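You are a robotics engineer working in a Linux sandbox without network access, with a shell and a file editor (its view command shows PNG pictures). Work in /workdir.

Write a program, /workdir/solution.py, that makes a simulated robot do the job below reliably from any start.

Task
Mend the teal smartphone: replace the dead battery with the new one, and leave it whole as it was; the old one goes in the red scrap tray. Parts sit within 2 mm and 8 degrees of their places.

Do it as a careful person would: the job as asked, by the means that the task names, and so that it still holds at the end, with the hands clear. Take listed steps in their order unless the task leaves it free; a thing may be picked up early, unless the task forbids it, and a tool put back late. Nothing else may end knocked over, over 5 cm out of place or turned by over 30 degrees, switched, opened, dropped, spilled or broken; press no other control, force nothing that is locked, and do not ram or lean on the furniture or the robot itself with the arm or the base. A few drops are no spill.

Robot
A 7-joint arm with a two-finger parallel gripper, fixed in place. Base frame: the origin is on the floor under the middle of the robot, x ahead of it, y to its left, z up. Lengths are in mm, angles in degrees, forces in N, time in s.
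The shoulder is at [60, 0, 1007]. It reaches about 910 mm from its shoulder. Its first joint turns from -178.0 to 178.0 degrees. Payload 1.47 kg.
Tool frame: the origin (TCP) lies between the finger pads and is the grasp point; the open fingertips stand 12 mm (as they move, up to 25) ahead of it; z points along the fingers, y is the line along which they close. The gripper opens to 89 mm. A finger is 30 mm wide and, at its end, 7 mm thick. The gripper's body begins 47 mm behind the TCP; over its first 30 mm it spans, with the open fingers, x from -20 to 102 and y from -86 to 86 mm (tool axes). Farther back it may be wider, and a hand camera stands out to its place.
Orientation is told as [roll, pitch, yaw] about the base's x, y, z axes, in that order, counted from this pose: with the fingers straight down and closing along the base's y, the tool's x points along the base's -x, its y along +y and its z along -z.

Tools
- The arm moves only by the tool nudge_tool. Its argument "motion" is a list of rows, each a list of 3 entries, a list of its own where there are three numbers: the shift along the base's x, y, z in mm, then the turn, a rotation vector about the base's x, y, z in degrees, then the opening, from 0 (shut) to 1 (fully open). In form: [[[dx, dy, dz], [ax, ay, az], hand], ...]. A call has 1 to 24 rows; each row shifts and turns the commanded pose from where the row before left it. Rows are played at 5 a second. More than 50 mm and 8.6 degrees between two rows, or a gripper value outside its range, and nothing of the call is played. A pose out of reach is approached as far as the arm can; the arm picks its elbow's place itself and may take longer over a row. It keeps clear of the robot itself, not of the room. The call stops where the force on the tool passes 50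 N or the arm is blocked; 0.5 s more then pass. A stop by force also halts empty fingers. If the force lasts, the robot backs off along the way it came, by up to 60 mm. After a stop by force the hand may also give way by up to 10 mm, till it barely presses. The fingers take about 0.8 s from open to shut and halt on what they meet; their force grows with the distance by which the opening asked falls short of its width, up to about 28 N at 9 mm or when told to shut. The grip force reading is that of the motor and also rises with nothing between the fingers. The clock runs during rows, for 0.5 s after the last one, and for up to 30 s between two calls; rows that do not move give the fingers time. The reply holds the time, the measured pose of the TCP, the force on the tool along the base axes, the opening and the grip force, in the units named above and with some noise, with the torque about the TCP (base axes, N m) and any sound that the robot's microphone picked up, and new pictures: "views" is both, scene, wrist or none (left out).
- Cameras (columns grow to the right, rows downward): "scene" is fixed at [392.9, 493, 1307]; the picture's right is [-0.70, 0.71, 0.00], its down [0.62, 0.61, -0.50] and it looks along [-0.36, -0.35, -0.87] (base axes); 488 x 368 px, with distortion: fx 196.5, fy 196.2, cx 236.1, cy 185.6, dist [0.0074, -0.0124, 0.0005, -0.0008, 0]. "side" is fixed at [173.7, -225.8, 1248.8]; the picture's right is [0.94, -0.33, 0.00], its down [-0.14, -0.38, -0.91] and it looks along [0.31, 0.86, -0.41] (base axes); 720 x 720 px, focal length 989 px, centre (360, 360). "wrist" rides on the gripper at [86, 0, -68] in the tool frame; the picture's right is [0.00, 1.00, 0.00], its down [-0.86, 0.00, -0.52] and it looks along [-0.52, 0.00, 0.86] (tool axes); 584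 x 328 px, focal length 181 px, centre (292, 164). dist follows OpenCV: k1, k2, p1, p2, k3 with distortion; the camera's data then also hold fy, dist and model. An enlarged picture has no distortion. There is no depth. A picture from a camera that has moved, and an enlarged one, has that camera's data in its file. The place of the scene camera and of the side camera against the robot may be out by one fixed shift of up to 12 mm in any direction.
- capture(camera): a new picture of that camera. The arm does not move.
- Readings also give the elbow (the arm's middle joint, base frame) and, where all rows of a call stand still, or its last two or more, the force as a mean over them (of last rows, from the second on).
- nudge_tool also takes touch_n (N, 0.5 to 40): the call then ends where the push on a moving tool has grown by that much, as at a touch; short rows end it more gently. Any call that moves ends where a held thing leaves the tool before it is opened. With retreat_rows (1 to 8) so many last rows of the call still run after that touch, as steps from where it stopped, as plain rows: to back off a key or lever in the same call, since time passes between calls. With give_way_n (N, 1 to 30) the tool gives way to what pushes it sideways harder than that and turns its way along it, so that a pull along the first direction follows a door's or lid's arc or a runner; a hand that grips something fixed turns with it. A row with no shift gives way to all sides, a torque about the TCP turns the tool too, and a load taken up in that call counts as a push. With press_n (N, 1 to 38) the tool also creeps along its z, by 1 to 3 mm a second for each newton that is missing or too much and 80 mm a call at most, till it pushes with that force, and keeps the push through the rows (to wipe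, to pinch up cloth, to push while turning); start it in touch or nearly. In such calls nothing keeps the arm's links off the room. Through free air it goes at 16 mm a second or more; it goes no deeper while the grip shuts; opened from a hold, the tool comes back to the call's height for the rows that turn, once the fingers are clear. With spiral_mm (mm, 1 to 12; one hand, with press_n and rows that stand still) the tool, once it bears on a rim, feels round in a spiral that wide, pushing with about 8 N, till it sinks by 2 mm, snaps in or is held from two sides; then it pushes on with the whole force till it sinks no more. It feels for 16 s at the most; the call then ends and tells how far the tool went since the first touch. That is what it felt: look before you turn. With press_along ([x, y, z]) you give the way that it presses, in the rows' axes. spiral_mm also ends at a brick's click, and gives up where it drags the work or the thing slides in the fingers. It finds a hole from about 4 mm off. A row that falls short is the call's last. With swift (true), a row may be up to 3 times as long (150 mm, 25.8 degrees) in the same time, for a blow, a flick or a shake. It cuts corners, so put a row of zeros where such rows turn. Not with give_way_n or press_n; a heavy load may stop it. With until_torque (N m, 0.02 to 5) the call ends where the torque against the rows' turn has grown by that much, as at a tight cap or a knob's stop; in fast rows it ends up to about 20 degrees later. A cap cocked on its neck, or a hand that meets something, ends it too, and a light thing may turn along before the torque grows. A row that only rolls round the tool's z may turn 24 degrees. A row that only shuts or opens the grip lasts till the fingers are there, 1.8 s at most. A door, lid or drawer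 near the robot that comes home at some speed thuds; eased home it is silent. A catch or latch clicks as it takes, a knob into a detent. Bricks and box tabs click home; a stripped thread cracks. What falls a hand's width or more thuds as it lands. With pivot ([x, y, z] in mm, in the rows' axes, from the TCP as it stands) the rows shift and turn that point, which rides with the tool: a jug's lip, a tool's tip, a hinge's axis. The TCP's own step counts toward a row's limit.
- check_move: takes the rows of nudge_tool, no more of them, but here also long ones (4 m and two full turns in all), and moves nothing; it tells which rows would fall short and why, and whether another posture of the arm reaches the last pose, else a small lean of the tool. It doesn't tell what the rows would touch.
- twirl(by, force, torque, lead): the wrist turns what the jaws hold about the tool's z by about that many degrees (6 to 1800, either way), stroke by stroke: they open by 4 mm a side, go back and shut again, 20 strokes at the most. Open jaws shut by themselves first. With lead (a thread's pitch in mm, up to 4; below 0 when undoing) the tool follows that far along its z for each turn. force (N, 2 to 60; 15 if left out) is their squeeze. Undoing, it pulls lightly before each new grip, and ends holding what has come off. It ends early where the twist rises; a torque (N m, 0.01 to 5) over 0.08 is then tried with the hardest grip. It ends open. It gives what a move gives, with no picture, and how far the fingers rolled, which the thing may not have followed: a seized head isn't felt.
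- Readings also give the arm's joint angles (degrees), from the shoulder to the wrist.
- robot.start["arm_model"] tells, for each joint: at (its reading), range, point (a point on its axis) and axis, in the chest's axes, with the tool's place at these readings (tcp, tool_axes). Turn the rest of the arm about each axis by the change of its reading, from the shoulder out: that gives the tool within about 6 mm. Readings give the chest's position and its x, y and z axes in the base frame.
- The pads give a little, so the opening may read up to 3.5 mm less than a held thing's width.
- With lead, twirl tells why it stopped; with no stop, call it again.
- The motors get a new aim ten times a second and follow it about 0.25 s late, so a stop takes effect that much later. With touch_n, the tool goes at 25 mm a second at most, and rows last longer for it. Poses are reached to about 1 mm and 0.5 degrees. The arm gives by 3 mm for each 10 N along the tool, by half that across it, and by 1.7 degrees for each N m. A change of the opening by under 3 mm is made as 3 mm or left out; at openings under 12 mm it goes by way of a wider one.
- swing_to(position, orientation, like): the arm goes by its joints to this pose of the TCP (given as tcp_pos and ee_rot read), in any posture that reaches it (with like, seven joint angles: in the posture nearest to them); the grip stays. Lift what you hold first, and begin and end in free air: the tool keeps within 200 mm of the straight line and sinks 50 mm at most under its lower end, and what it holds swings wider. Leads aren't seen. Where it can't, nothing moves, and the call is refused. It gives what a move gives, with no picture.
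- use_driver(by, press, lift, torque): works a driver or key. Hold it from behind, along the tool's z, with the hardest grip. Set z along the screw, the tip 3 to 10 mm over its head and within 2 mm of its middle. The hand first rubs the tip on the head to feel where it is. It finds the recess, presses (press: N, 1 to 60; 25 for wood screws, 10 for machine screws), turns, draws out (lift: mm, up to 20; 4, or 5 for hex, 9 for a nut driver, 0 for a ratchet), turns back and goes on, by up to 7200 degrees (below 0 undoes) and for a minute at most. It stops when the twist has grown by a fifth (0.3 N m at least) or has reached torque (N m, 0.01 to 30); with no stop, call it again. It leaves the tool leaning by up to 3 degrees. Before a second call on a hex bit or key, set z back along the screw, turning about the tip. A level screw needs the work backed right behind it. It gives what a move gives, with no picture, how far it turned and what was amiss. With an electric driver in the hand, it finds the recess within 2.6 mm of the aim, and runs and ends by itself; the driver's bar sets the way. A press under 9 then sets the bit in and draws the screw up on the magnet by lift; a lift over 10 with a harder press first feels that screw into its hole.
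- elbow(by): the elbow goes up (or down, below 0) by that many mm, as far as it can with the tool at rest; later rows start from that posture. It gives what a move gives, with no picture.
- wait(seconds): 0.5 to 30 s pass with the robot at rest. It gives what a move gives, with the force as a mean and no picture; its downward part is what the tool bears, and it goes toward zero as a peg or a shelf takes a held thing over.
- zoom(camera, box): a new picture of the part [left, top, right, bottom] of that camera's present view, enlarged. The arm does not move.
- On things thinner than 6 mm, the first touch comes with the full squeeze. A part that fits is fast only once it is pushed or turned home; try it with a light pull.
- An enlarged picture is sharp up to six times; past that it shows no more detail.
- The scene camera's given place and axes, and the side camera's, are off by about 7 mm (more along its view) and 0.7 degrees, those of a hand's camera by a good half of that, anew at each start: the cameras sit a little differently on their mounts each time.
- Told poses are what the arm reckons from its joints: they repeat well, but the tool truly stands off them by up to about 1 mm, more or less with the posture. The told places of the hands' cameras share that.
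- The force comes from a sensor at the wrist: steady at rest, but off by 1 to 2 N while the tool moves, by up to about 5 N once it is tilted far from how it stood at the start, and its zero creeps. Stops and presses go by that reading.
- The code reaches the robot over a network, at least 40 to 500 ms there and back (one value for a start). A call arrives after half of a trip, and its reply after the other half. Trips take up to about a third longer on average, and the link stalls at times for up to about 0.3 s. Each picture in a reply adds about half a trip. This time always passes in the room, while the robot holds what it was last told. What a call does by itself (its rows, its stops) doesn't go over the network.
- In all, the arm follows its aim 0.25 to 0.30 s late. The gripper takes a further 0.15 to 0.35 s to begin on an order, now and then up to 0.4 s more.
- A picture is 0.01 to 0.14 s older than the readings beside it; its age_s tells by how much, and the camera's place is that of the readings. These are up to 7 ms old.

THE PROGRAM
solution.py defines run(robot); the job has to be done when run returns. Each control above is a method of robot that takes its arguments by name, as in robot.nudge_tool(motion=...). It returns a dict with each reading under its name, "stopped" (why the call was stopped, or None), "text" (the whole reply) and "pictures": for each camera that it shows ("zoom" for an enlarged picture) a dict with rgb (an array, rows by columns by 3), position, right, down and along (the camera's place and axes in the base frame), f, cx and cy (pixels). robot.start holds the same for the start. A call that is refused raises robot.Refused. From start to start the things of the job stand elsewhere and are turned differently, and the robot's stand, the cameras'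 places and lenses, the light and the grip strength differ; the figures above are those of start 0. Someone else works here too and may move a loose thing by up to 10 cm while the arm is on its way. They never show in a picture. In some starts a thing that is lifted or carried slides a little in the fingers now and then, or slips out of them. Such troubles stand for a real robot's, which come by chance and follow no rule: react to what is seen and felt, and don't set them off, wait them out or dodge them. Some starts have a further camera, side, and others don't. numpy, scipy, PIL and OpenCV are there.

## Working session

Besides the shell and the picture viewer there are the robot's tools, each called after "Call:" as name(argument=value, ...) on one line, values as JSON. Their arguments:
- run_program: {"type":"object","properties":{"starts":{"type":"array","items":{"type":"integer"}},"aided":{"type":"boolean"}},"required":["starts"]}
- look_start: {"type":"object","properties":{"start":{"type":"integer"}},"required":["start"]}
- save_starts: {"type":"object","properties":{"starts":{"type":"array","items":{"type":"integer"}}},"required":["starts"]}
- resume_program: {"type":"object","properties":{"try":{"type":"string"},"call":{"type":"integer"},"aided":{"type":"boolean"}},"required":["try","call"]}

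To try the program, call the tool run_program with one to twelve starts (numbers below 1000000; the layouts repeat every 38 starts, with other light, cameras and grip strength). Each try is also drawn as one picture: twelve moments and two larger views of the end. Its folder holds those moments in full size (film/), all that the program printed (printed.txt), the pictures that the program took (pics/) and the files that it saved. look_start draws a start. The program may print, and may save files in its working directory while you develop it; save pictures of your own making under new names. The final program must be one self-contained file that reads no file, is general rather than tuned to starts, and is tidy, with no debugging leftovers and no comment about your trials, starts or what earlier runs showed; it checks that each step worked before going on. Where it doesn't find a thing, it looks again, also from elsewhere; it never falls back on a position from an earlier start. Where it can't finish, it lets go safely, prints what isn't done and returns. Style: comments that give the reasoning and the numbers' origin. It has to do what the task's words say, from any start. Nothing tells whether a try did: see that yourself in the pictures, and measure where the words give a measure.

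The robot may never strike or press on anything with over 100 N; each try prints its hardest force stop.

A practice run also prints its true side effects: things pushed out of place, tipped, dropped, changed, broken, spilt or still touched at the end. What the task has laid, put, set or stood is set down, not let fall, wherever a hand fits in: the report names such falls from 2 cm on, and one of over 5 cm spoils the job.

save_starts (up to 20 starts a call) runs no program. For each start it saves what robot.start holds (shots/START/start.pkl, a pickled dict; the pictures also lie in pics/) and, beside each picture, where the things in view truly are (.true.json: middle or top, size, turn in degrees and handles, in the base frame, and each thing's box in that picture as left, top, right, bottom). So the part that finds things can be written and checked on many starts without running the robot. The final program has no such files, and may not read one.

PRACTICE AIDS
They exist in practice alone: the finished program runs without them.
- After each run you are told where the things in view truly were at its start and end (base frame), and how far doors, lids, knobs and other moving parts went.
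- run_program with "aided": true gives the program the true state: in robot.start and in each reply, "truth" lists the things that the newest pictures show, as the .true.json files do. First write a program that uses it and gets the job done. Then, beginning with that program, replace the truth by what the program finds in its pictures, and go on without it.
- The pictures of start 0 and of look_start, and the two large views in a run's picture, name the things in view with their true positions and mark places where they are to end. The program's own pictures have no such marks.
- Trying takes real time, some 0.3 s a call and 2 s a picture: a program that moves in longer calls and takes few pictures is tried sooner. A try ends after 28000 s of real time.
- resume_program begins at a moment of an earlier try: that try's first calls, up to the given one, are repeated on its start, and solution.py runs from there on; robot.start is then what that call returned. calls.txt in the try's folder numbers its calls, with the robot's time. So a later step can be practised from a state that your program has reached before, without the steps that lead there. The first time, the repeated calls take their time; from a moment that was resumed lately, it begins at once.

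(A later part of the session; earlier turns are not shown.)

```bash
cd /workdir && cat src/30_vision.py
```

```text
# --------------------------------------------------------------------------
# Seeing. Colour patches say roughly where a thing is; fitting its edges in an
# enlarged picture then gives its pose to one or two tenths of a millimetre.
#
# A fit's "share" is the part of the edges that it finds in place. The right pose
# gives 0.7 to 1, less where the thing is partly hidden; chance gives up to 0.5.
# --------------------------------------------------------------------------

BLUR = 0.22     # no edge is sharper than this: the parts' own are rounded

# How far a guess may be off: along x, y, z, then about them.
RESTING = (5, 5, 0.15, 0.2, 0.2, 4)     # on a support of known height
LYING = (5, 5, 4, 0.3, 0.3, 4)          # level, on a support of unknown height
ANYHOW = (6, 6, 8, 10, 10, 6)
HELD = (0.5, 2, 0.7, 1, 0.5, 0.7)       # the jaws centre and square it, but it may slide
BOLTED = (1, 1, 0.3, 0.1, 0.1, 0.25)    # off only by the arm's own error

# A fit makes up for some 15 degrees, so these cover all slants up to 60 degrees.
SLANTS = [apply(spin(way), (slant, 0, 0))
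          for slant, step in ((20, 60), (45, 45)) for way in range(0, 360, step)]


def camera_pose(picture):
    T = pose(picture["position"])
    axes = np.column_stack([picture[key] for key in ("right", "down", "along")])
    T[:3, :3] = Rotation.from_matrix(axes).as_matrix()
    return T


class View:
    """A picture with the pose of its camera."""

    def __init__(self, picture, at, gains=np.ones(3)):
        # Clipping after the balance keeps burnt-out white white.
        self.rgb = np.minimum(picture["rgb"] * gains, 255 * gains.min()).astype(np.float32)
        self.pose = at
        self.eye = at[:3, 3]
        self.focal = picture["f"]
        self.centre = np.array([picture["cx"], picture["cy"]])

    def sample(self, points):
        """The colours at a grid of points in space, and which of them are in the picture."""
        p = apply(inv(self.pose), points)
        q = p[..., :2] / np.maximum(p[..., 2:], 1e-3) * self.focal + self.centre - 0.5
        seen = ((q >= 0) & (q <= np.array(self.rgb.shape[1::-1]) - 1)).all(-1) & (p[..., 2] > 0)
        q = (q * seen[..., None]).astype(np.float32)
        return cv2.remap(self.rgb, q[..., 0], q[..., 1], cv2.INTER_LINEAR), seen

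    def colour_maps(self, points):
        """For each of the COLOURS, which of these points have it."""
        rgb, seen = self.sample(points)
        hue, saturation, value = cv2.split(cv2.cvtColor(rgb, cv2.COLOR_RGB2HSV))
        return {name: (seen & (abs(wrap(hue - middle)) <= spread) & (value >= least)
                       & (saturation >= low) & (saturation <= high)).astype(np.float32)
                for name, (middle, spread, low, high, least) in COLOURS.items()}


def grid(T, radius, cell):
    """Points on the square of that half width around a frame's origin, in its plane."""
    s = np.arange(-math.ceil(radius / cell), math.ceil(radius / cell) + 1) * cell
    x, y = np.meshgrid(s, s)
    return apply(T, np.dstack([x, y, 0 * x]))


def stamp(x, y, width, length, yaw, radius, cell):
    """A rectangle with soft borders, turned by yaw about the middle of a small grid."""
    p = grid(level((0, 0, 0), -yaw), radius, cell)
    inside = np.array([width, length]) / 2 - abs(p[..., :2] - (x, y))
    return np.clip(inside / cell + 0.5, 0, 1).prod(-1).astype(np.float32)


def search(view, thing, centre, radius, heights, count, slants=((0, 0, 0),)):
    """The poses near a point, best first, at which the picture has the thing's colours:
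    so many for each of these heights and slants."""
    extent = max(math.hypot(abs(x) + w / 2, abs(y) + l / 2) for _, x, y, w, l, _ in thing.patches)
    # Steps of a thirtieth of its length and of 6 degrees leave it within a fit's reach.
    cell, yaws = max(max(thing.size) / 30, radius / 120), np.arange(0, thing.period, 6)
    kernels = {}
    for colour, *shape, weight in thing.patches:
        # Turned by half a turn, since a convolution turns it back.
        patch = np.array([stamp(*shape, yaw + 180, extent, cell) for yaw in yaws])
        kernels[colour] = kernels.get(colour, 0) + weight * patch / patch.sum((1, 2), keepdims=True)
    found, rim = [], math.ceil(extent / cell)
    for z, slant in product(heights, slants):
        middle = np.array([*centre[:2], z])
        points = grid(pose(middle, slant), radius + extent, cell)
        maps = view.colour_maps(points)
        scores = sum(signal.fftconvolve(maps[colour][None], kernel, "valid", axes=(1, 2))
                     for colour, kernel in kernels.items())
        points = points[rim:-rim, rim:-rim]
        top = scores.max(0) * (np.linalg.norm(points - middle, axis=-1) <= radius)
        for _ in range(count):
            i = np.unravel_index(top.argmax(), top.shape)
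            if top[i] > 0.25:               # a quarter of a perfect likeness
                yaw = yaws[scores[:, i[0], i[1]].argmax()]
                found.append((top[i], pose(points[i], slant) @ spin(yaw)))
            top[np.linalg.norm(points - points[i], axis=-1) < extent / 2] = 0
    return [T for _, T in sorted(found, key=lambda f: -f[0])]


def silhouette(edges, T, eye):
    """Where edges show from the eye: a wall that faces it shows down to its foot. Returns
    points on the outline, the directions across and along it, and how far to trust each
    point: a wall's foot lies in shadow and seems up to 0.4 mm off."""
    out, up = edges[:, 3:5] @ T[:3, :2].T, T[:3, 2]
    wall, fillet = edges[:, 5:6], edges[:, 6:7]
    along = np.cross(up, out)
    p = apply(T, edges[:, :3]) - fillet * (out + up)
    foot = (((eye - p) * out).sum(1, keepdims=True) > fillet) * np.maximum(wall - 2 * fillet, 0)
    p -= foot * up
    across = unit(np.cross(eye - p, along))
    across *= np.sign((across * out).sum(1, keepdims=True))
    return p + fillet * across, across, along, np.where(foot[:, 0] > 1.5, 0.1, 1)


def match(view, points, across, along, mixes, reach, pixel):
    """For each outline point, the offset (mm) and height of the best colour step within reach."""
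    ds = max(0.8 * pixel, reach / 10, BLUR) / 2
    s = np.arange(-int(reach / ds) - 5, int(reach / ds) + 6) * ds
    profile, seen = 0, True
    for a in (-0.5, 0, 0.5):
        rgb, inside = view.sample((points + a * along)[:, None] + s[:, None] * across[:, None])
        profile = profile + (rgb * mixes[:, None]).sum(2) / 3
        seen = seen & inside.all(1)
    # Scaled by sigma * sqrt(2 pi), the derivative's peak is the height of the step.
    drop = -ndimage.gaussian_filter1d(profile, 2, axis=1, order=1) * 5
    inner, at = drop[:, 1:-1], s[1:-1]
    peaks = (inner >= drop[:, :-2]) & (inner > drop[:, 2:]) & (abs(at) <= reach)
    merit = peaks * inner * np.exp(-0.5 * (at / reach) ** 2)
    # A parabola through the peak and its neighbours places it between the samples.
    k, i = merit.argmax(1) + 1, np.arange(len(points))
    before, peak, after = drop[i, k - 1], drop[i, k], drop[i, k + 1]
    between = 0.5 * (before - after) / np.minimum(before - 2 * peak + after, -1e-6)
    return s[k] + ds * np.clip(between, -1, 1), peak * (merit.max(1) > 0) * seen


def fit(view, edges, guess, spread, reach=4.0):
    """The pose near a guess that lays the edges on the picture's, and the share that it
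    lays there. spread: how far off the guess may be, along and about its own axes."""
    T, prior = guess, np.array(spread, float) ** -2
    pixel = np.linalg.norm(apply(guess, edges[:, :3]) - view.eye, axis=1).mean() / view.focal
    doubt = max(0.3, pixel)         # of one edge point
    # The reach shrinks to a tenth over six rounds, but not below two pixels.
    for reach in np.maximum(reach * 0.62 ** np.arange(6), max(0.6, 2 * pixel)):
        points, across, along, trust = silhouette(edges, T, view.eye)
        offset, step = match(view, points, across, along, edges[:, 7:], reach, pixel)
        normal = across @ T[:3, :3]
        J = np.hstack([normal, np.radians(np.cross(apply(inv(T), points), normal))])
        moved, x = numbers(inv(guess) @ T), np.zeros(6)
        for scale in np.maximum(reach / np.arange(1, 5), max(0.12, pixel / 2)):
            # Steps under 4 grey levels are grain. Stray matches lose weight round by round.
            w = trust * np.clip((step - 4) / 10, 0, 1) / (1 + ((offset - J @ x) / scale) ** 2) ** 2
            w /= doubt ** 2
            x = np.linalg.solve(J.T @ (J * w[:, None]) + np.diag(prior),
                                J.T @ (w * offset) - prior * moved)
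        T = T @ pose(x[:3], x[3:])
    return T, np.mean((step > 7) & (abs(offset - J @ x) < doubt))


def best(fits):
    """Of (pose, share) pairs, the one with the largest share."""
    return max(fits, key=lambda f: f[1], default=(None, 0))


def recognise(view, thing, guesses, spread):
    """The best fit from these guesses, each in every quarter turn that looks different."""
    return best(fit(view, thing.edges, T @ spin(turn), spread, 6)
                for T in guesses for turn in range(0, thing.period, 90))


class Sighting(NamedTuple):
    pose: np.ndarray
    share: float
    look: Thing         # the part with its face up or down
    spread: tuple       # the freedom that the fit had
    eye: np.ndarray     # where it was seen from


def sightings(view, part, centre, radius, floor):
    """Fair fits of a part near a point: flat or aslant, on the floor or on something as
    high as the battery rest, the tray or the phone."""
    found, heights = [], floor + np.array([0, 12, 24, 35])
    for look in part.looks:
        flats = search(view, look, centre, radius, heights + part.size[2], 1)[:3]
        slants = search(view, look, centre, radius, heights[1:], 1, SLANTS)[:12]
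        guesses = chain(product(flats, [LYING]), product(flats + slants, [ANYHOW]))
        for (guess, spread), turn in product(guesses, range(0, look.period, 90)):
            T, share = fit(view, look.edges, guess @ spin(turn), spread, 6)
            found.append(Sighting(T, share, look, spread, view.eye))
    return [seen for seen in found if seen.share > 0.4]


def borne_out(seen, view):
    """A sighting checked in a second view. A look-alike of another size, or a slant taken
    the wrong way, agrees with one view only; a true pose with both, to within 3 or 4 mm."""
    T, share = fit(view, seen.look.edges, seen.pose, seen.spread)
    corners = seen.look.corners()
    apart = np.linalg.norm(apply(seen.pose, corners) - apply(T, corners), axis=1).max()
    # Each view is good to 0.5 mm across its line of sight and to 2.5 mm along it.
    rays = unit(T[:3, 3] - np.array([seen.eye, view.eye]))
    a, b = (np.eye(3) - (1 - (0.5 / 2.5) ** 2) * np.outer(ray, ray) for ray in rays)
    mean = seen.pose @ pose(turn=turn_of(inv(seen.pose) @ T) / 2)
    mean[:3, 3] = np.linalg.solve(a + b, a @ seen.pose[:3, 3] + b @ T[:3, 3])
    agreed = share * math.exp(-(apart / 6) ** 4)
    return seen._replace(pose=mean, share=(seen.share + agreed) / 2)
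```

```bash
cd /workdir && cat src/40_arm.py src/45_holds.py; cat dev/ed.py; cat dev/hooks.py
```

```text
# --------------------------------------------------------------------------
# The arm. The "hand" is the tool's frame turned so that it reads like a part:
# origin at the TCP, x along the jaws' travel, y toward the camera, z up.
# --------------------------------------------------------------------------

FULL_GAP = 88.9             # finger_gap with the jaws fully open
FINGER_HALF_WIDTH = 15
FINGER_PLAY = 4.5           # between each open finger and the part: over twice what a pose is off
SHOULDER = (60, 0, 0)       # from the chest, by the data sheet
WRIST = 290                 # from the TCP back to the wrist
REACH = 715                 # of the wrist from the shoulder; the arm is stretched at 722 mm
SLIDING_FORCE = 6           # twice what a part without clips needs to slide into its seat
STILL = (np.zeros(3), np.zeros(3))


class Setback(Exception):
    """A step has not worked. It may be tried again."""


def finger_reach(gap):
    """How far the fingertips stand ahead of the TCP. The fingers swing on 55 mm
    links, which gives the data sheet's 12 mm when open and 25 mm when shut."""
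    return math.sqrt(55 ** 2 - (gap / 2 - 9) ** 2) - 29.7


@lru_cache
def hand_points(gap):
    """Points on the outside of the hand, from the data sheet and pictures of it: fingertips,
    the fingers' thin ends and thick parts, then links, body, camera and wrist."""
    side, tip = gap / 2, -finger_reach(gap)
    right = [*product(side + np.array([0, 3.5, 7]), range(-15, 16, 5), [tip]),
             *product(side + np.array([0, 7]), (-15, 15), tip + np.array([4, 8])),
             *product(side + np.array([0, 7, 14]), (-15, 0, 15),
                      tip + np.array([12, 16, 20, 25, 32, 40])),
             (side + 48, 0, 55), (50, -22, 45), (50, 32, 45), (18, -58, 80), (15, 102, 65),
             *product([50], (-50, 50), (200, WRIST))]
    return np.vstack([right, np.multiply(right, (-1, 1, 1))])


class Arm:
    """Moves, touches and pictures, with the robot's last readings."""

    def __init__(self, robot):
        self.robot = robot
        self.snapped = False
        self.note(robot.start)
        self.opening = min(1.0, self.gap / FULL_GAP)
        self.held, self.width = None, 0     # the part in the fingers and its width between them
        self.fallen = set()                 # parts that may have come to lie any way
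        self.tare = self.force
        self.shoulder = np.add(robot.start["chest position"], SHOULDER)
        self.lens = robot.start["pictures"]["wrist"]
        self.camera = inv(self.hand) @ camera_pose(self.lens)   # on the hand; calibrated later
        self.gains = np.ones(3)                                 # white balance

    def note(self, reply):
        tool = pose(reply["tcp_pos"])
        tool[:3, :3] = Rotation.from_euler("xyz", reply["ee_rot"], degrees=True).as_matrix()
        self.hand = tool @ spin(90)
        self.gap = reply["finger_gap"]
        self.force = np.array(reply.get("mean force", reply["wrist_force"]))
        self.joints = np.array(reply["joint angles"])
        self.snapped |= "snap" in str(reply.get("heard"))

    def play(self, steps, **options):
        """Plays (shift, turn) steps, 24 to a call. False if the arm was stopped on the way."""
        rows = [[list(map(float, d)), list(map(float, w)), self.opening] for d, w in steps]
        for first in range(0, len(rows), 24):
            reply = self.robot.nudge_tool(motion=rows[first:first + 24], **options)
            self.note(reply)
            if self.held and (not self.fits(self.width) or "left the tool" in reply["text"]):
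                self.fallen.add(self.held)
                self.set_gap(self.width + 2 * FINGER_PLAY)      # it may still hang by a corner
                raise Setback("it slipped out of the fingers")
            if "out of reach" in reply["text"]:
                raise Setback("the arm does not reach that far")
            if reply["stopped"]:
                return False
        return True

    def fits(self, width):
        """Whether the jaws stand at this width. The pads give by up to 3.5 mm."""
        return -4 < self.gap - width < 2.5

    def bearing(self, T):
        x, y = T[:2, 3] - self.shoulder[:2]
        return math.degrees(math.atan2(y, x))

    def distance(self, points):
        return np.linalg.norm(points[..., :2] - self.shoulder[:2], axis=-1)

    def last_joint(self, hand):
        """About the angle of the last joint with the hand at a pose."""
        return wrap(self.bearing(hand) - yaw_of(hand) - 90)

    def overreach(self, hand):
        """How much nearer the hand has to come for its wrist to be within reach."""
        wrist = apply(hand, WRIST * UP)
        return self.distance(wrist) - math.sqrt(REACH ** 2 - (wrist[2] - self.shoulder[2]) ** 2)

    def reaches(self, hand):
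        """The wrist cannot lean the hand outward by over 40 degrees, and past a slope of 62
        its housing would come down to the things on the bench. Near its own column the arm
        has to fold up and may change its posture."""
        outward = (inv(spin(self.bearing(hand))) @ hand)[0, 2]
        return (self.overreach(hand) < 0 and self.distance(apply(hand, WRIST * UP)) > 230
                and abs(self.last_joint(hand)) < 150
                and outward < math.sin(math.radians(40)) and slope_of(hand) < 62)

    def move(self, goal, step=40.0, rest=1, **options):
        """A straight move in rows of up to this step and 8 degrees (8.6 are allowed). It turns
        the way round that keeps the last joint in its range."""
        start = self.hand
        yaw = wrap(yaw_of(goal) - yaw_of(start))
        roll = self.joints[6] + wrap(self.bearing(goal) - self.bearing(start)) - yaw
        yaw += roll - wrap(roll)
        lean = turn_of(inv(spin(yaw) @ start) @ goal)
        way = goal[:3, 3] - start[:3, 3]
        n = math.ceil(max(np.linalg.norm(way) / step, (abs(yaw) + np.linalg.norm(lean)) / 8, 1))
        path = [spin(yaw * k / n) @ start @ pose(turn=lean * k / n) for k in range(n + 1)]
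        steps = [(way / n, turn_of(b @ inv(a))) for a, b in zip(path, path[1:])]
        return self.play(steps + [STILL] * rest, **options)

    def go(self, goal, step=40.0):
        """A move through free air, to the pose or as near to it as is within reach."""
        inward = apply(spin(self.bearing(goal @ pose(WRIST * UP))), (-1, 0, 0))
        if not self.move(shifted(goal, max(self.overreach(goal), 0) * inward), step):
            raise Setback("the arm was stopped on its way")

    def untwist(self):
        """Brings the elbow back over the line from shoulder to hand. It wanders as the hand
        turns, and from far out it may whip round when the hand nears the robot. Each swing
        takes back 30 degrees at most, which keeps the (upright) hand within about 10 mm."""
        for _ in range(6):
            q = self.joints
            if abs(q[2]) < 10:
                return
            upright = (self.bearing(self.hand), q[1] * math.cos(math.radians(q[2])), 0, q[3], 0,
                       q[5], self.last_joint(self.hand))
            like = q + (upright - q) * min(1, 30 / abs(q[2]))
            tool = Rotation.from_matrix((self.hand @ spin(-90))[:3, :3])
            try:
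                self.note(self.robot.swing_to(
                    position=self.hand[:3, 3].tolist(), like=like.tolist(),
                    orientation=tool.as_euler("xyz", degrees=True).tolist()))
            except self.robot.Refused:
                return

    def rise(self, z, step=40.0):
        if self.hand[2, 3] < z - 2:
            self.go(at_height(self.hand, z), step)

    def feel(self, goal, step):
        """Moves toward a goal in steps of this size; True if it meets something first. The
        force reading wavers by 1 to 2 N in motion, so a touch counts when it comes twice."""
        for _ in range(8):
            before = self.hand[:3, 3]
            if self.move(goal, step, rest=0, touch_n=2.5):
                return False
            if np.linalg.norm(self.hand[:3, 3] - before) < 1:
                break
            step = 1
        return True

    def settle(self, goal, tolerance):
        """Homes in on a pose. The joints move in steps that are up to 1 mm at the hand,
        so correcting the whole error at once would overshoot."""
        for _ in range(6):
            error, turn = goal[:3, 3] - self.hand[:3, 3], turn_of(goal @ inv(self.hand))
            if (abs(error) <= tolerance).all() and np.linalg.norm(turn) < 0.3:
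                return
            self.play([(0.65 * error, 0.65 * turn)])

    def push(self, force, lowest, highest):
        """Pushes down with up to this force, until a clip snaps or the TCP is at its lowest,
        but only lightly above the highest. Returns the height reached, with the load taken off.

        The arm gives 3 mm per 10 N along the tool and 1.5 mm across it. Following most of
        the side force lets a part slide down its chamfers and leaves it unstrained."""

        def step(load, dz):
            self.play([((*0.12 * load[:2], dz), np.zeros(3)), STILL, STILL])

        self.snapped = False
        for _ in range(40):
            load = self.force - self.tare
            limit = force if self.hand[2, 3] < highest else SLIDING_FORCE
            if load[2] >= limit or self.snapped or self.hand[2, 3] <= lowest:
                break
            step(load, -np.clip((limit - load[2]) / 4, 1, 2) if load[2] > 3 else -1)
        height = self.hand[2, 3]
        for _ in range(20):
            load = self.force - self.tare
            if load[2] < 2.5:
                break
            step(load, np.clip(load[2] / 3.5, 1, 5))
        return height

    def zero_force(self):
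        self.play([STILL] * 2)
        self.tare = self.force

    def set_gap(self, gap):
        self.held = None
        self.opening = float(np.clip(gap / FULL_GAP, 0, 1))
        self.play([STILL] * 2)

    def wide_view(self):
        picture = self.robot.capture(camera="wrist")["pictures"]["wrist"]
        return View(picture, self.hand @ self.camera, self.gains)

    def close_view(self, points):
        """The closest picture (six times at most) that holds these points."""
        size = np.array(self.lens["rgb"].shape[1::-1])
        p = apply(inv(self.hand @ self.camera), points)
        q = p[:, :2] / np.maximum(p[:, 2:], 1) * self.lens["f"]
        q = np.clip(q + (self.lens["cx"], self.lens["cy"]), 0, size)
        half = size * np.clip((np.ptp(q, axis=0) / size).max(), 1 / 6, 1) / 2
        middle = np.clip((q.min(0) + q.max(0)) / 2, half, size - half)
        box = [int(round(b)) for b in (*(middle - half), *(middle + half))]
        picture = self.robot.zoom(camera="wrist", box=box)["pictures"]["zoom"]
        return View(picture, self.hand @ self.camera, self.gains)


# --------------------------------------------------------------------------
# Ways to hold a part. Only the usual hold fits into the phone; the others are
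# for a part that has slipped or been moved to where the usual one has no room.
# --------------------------------------------------------------------------

FINGER_ROOM = 13    # beside a part: a finger's play and its thickness
TIP_LEAN = 60       # a face-down part is taken with the hand leaned this far one way,
TIP_TURN = 110      # and put down 20 degrees past upright, with the hand leaned the other way


@dataclass(eq=False)
class Hold:
    hand: np.ndarray    # in the part's frame
    width: float        # between the jaws
    turn: int = 0       # of the jaws' line against the part's x
    cost: float = 0     # 0 for the usual hold; the others need a second pick, which counts 4


def hold_on(part, turn, lean, along):
    """The hold with the hand so turned and leaned, at that place (-1 to 1) along the part.
    Upright fingers may stand out over its end; of leaned ones only a corner takes it."""
    width, length = part.size[:2]
    middle = 0
    if turn % 180:
        width, length, middle = length + part.tab, width, part.tab / 2
    offset = along * (0.375 * length + (0 if lean else 8))
    leaned = pose(turn=(lean, 0, 0))
    lowest = apply(leaned, (0, -FINGER_HALF_WIDTH * np.sign(lean), -finger_reach(width)))
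    hand = level((0, middle, 0), turn) @ shifted(leaned, (0, offset, -part.depth) - lowest)
    usual = (turn, lean, along) == (0, part.lean, 0)
    return Hold(hand, width, turn, 0 if usual else 4 + abs(lean) / 60 + abs(along) / 2)


def unlike(hand, other):
    """About how far (mm) the fingers of two hand poses are apart, either way round."""
    between = inv(hand) @ other
    return np.linalg.norm(between[:3, 3]) + slope_of(between) / 3 + 40 * (1 - abs(between[0, 0]))


def usual_hold(part):
    return hold_on(part, 0, part.lean, 0)


def all_holds(part):
    ways = product(range(0, 360, 90), range(-45, 61, 15), (0, -0.5, 0.5, -1, 1))
    holds = [hold_on(part, *way) for way in ways]
    return [hold for hold in holds if hold.width + 2 * FINGER_PLAY <= FULL_GAP]


def tipping_holds(part):
    """Holds at either end, by which a part can be stood on its other end. They save a pick."""
    turns = (180, 0) if part.size[1] > part.size[0] else (90, 270)
    return [replace(hold_on(part, turn, TIP_LEAN, -1), cost=-4) for turn in turns]


def tipped(part, hold):
    """The pose in which a face-down part is let go so that it falls over onto its back, in
    the frame that it then has. The hand's camera stays 10 mm above the floor."""
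    T = spin(hold.turn + 180) @ pose((0, -max(part.size) / 3, 0), (-TIP_TURN, 0, 0)) @ spin(-hold.turn)
    lowest = min(apply(T, part.corners())[:, 2].min(),
                 apply(T @ hold.hand, hand_points(hold.width))[:, 2].min() - CLUTTER)
    return shifted(T, -(lowest + part.size[2]) * UP)


def edit(p):
    global s,path
    path='/workdir/'+p; s=open(path).read()
def rep(a,b):
    global s
    assert s.count(a)==1,(s.count(a),a)
    s=s.replace(a,b); open(path,'w').write(s)
def between(a,b,new):
    global s
    i=s.index(a); j=s.index(b,i) if b else len(s)
    s=s[:i]+new+s[j:]; open(path,'w').write(s)

# ===================== development hooks =====================
import functools, sys, time, pickle
np.set_printoptions(precision=2, suppress=True, linewidth=200)
_LOG=[]; _J={}; _BRIEF=[]
_print=print
def _log(*a):
    j=_J.get('job'); t=getattr(j.arm,'t',0) if j else 0
    _LOG.append(f"{t:6.0f} #{_J.get('calls',0):<4}"+' '.join(str(x) for x in a))
def print(*a):
    _log('>>',*a)
    if not str(a[0]).startswith('Done'): _BRIEF.append(' '.join(map(str,a)))
def _rel(T):
    j=_J['job']
    if T is None: return None
    return numbers(T) if j.phone is None else numbers(inv(j.phone)@T)
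def _tr(p):
    t=_J.get('truth',{}).get({'cover':'smartphone cover'}.get(p.name,p.name)); j=_J['job']
    return '' if not t else f"T{apply(inv(j.phone),t['centre']).round().astype(int).tolist()} y{wrap(t['yaw']-45):.0f} t{t.get('tilt',0)}"
class _Proxy:
    def __init__(s,r): s._r=r; s.start=r.start; s.Refused=r.Refused
    def __getattr__(s,n):
        f=getattr(s._r,n)
        def g(**k):
            r=f(**k); _J['calls']=_J.get('calls',0)+1
            if 't' in r: _J['job'].arm.t=r['t']
            if 'elbow' in r: _J.setdefault('joints',[]).append(f"{_J['calls']} {n} {r['tcp_pos']} {r['ee_rot']} {r['joint angles']} {r['elbow']}")
            if r.get('heard'): _log('heard',r['heard'])
            if r.get('stopped') and 'as was asked' not in str(r['stopped']): _log('STOP',r['stopped'])
            if 'out of reach' in r.get('text',''): _log('REACH',[l for l in r['text'].split('\n') if 'out of reach' in l][0][:300],r['joint angles'],r['tcp_pos'],r['ee_rot'])
            if r.get('truth'):
                t=r['truth']; t=t.get('things',t) if isinstance(t,dict) else t
                for x in t: _J.setdefault('truth',{})[x['name']]=x
            return r
        return g
def _wrap(cls,name,after):
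    f=getattr(cls,name)
    @functools.wraps(f)
    def g(self,*a,**k):
        r=f(self,*a,**k); after(self,r,*a,**k); return r
    setattr(cls,name,g)
_fit=fit
def fit(view,edges,guess,spread,reach=4.0):
    T,q=_fit(view,edges,guess,spread,reach); _J.setdefault('q',[]).append(round(float(q),2)); return T,q
def _q():
    q=_J.get('q',[]); _J['q']=[]; return q if len(q)<4 else (q[0],max(q),len(q),q[-1])
_VIEWS=[]
def _keep(arm,v,*a): _VIEWS.append((_J['calls'],arm.hand.copy(),v.pose.copy(),arm.gains.copy()))
_wrap(Arm,'close_view',_keep); _wrap(Arm,'wide_view',_keep)
_wrap(Job,'spot_phone',lambda j,r:_log('spot',None if r is None else numbers(r),_q()))
_wrap(Job,'find_phone',lambda j,r:_log('gains',j.arm.gains))
_wrap(Job,'calibrate',lambda j,r:_log('calib',numbers(j.phone),'cam',numbers(inv(pose((0,86,68),(148.85,0,0)))@j.arm.camera),_q()))
_wrap(Job,'touch',lambda j,r,T,d:_log('touch',round(r-T[2,3],2),'F',j.arm.force-j.arm.tare))
_wrap(Job,'sight',lambda j,r,p,g:_log('sight',p.name,*(['none at',_rel(g)[:3].round()] if r is None else [_rel(r[0]).round(1),'q%.2f m%.2f'%(r[1],j.merit(p,r)),'DOWN'*(r.look is not p)]),'n',len(_J.pop('q',[])),_tr(p)))
_wrap(Job,'measure',lambda j,r,p,l,g:_log('measure',p.name,_rel(r[0]).round(1),'q%.2f'%r[1],'n',len(_J.pop('q',[])),_tr(p)))
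_wrap(Job,'see_tray',lambda j,r,*a:(r or _q()) and r and _log('tray',r,_rel(j.tray),_q()))
_wrap(Job,'free_spot',lambda j,r,p,*a:_log('spot for',p.name,_rel(r)))
_wrap(Job,'see_grip',lambda j,r,p:_log('grip',p.name,numbers(j.hold.hand@j.grip),_q(),j.arm.gap))
_wrap(Job,'take',lambda j,r,p:_log('picked',p.name,numbers(j.hold.hand@j.grip),j.arm.gap))
_wrap(Job,'choose_hold',lambda j,r,p:r.cost and _log('HOLD',p.name,'turn',r.turn,numbers(spin(-r.turn)@r.hand)[[1,3]].round(),'cost %.1f'%r.cost,'slope %.0f'%slope_of(j.places[p]@r.hand)))
_wrap(Job,'straddle',lambda j,r,p,h,g:h.cost and _log('straddle',numbers(inv(g)@j.arm.hand),'F',j.arm.force))
_wrap(Arm,'set_gap',lambda a,r,g:sys._getframe(2).f_code.co_name=='pinch' and _log('  shut',g,a.gap,a.force))
_wrap(Job,'see_board',lambda j,r:_log('board',_rel(r),_q()))
_wrap(Job,'release',lambda j,r:_log('released'))
_wrap(Arm,'settle',lambda a,r,g,t:_log('  settle',numbers(inv(g)@a.hand),'F',a.force))
_play=Arm.play
def _p(self,steps,**o):
    r=_play(self,steps,**o)
    if sys._getframe(1).f_code.co_name=='push':
        j=_J['job']; _log('    push',_rel(self.hand@j.grip if self.held else self.hand)[[0,1,2,5]],'F',(self.force-self.tare)@j.phone[:3,:3])
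    if sys._getframe(1).f_code.co_name=='settle' and _J.get('verbose'):
        _log('    st',numbers(inv(sys._getframe(1).f_locals['goal'])@self.hand))
    return r
Arm.play=_p
_J['verbose']=False
_ls=least_squares
def least_squares(f,x,**k):
    r=_ls(f,x,**k); _log('ba max',abs(r.fun).max().round(1),'rms',r.fun.std().round(2),r.fun.round(1) if _J.get('verbose') else ''); return r
_init=Job.__init__
def _i(self,robot): _J['job']=self; _init(self,robot)
Job.__init__=_i
_run=run
def run(robot):
    t0=time.process_time()
    try: _run(_Proxy(robot))
    finally:
        open('log.txt','w').write('\n'.join(_LOG)+'\n'); open('joints.txt','w').write('\n'.join(_J['joints'])+'\n'); pickle.dump(_VIEWS,open('views.pkl','wb'))
        _print(' | '.join(b.split('): ')[-1] for b,c in zip(_BRIEF,['']+_BRIEF) if b!=c and not(c.startswith('[drop') and 'slipped' in b))[:900],'cpu %.0f'%(time.process_time()-t0))
```

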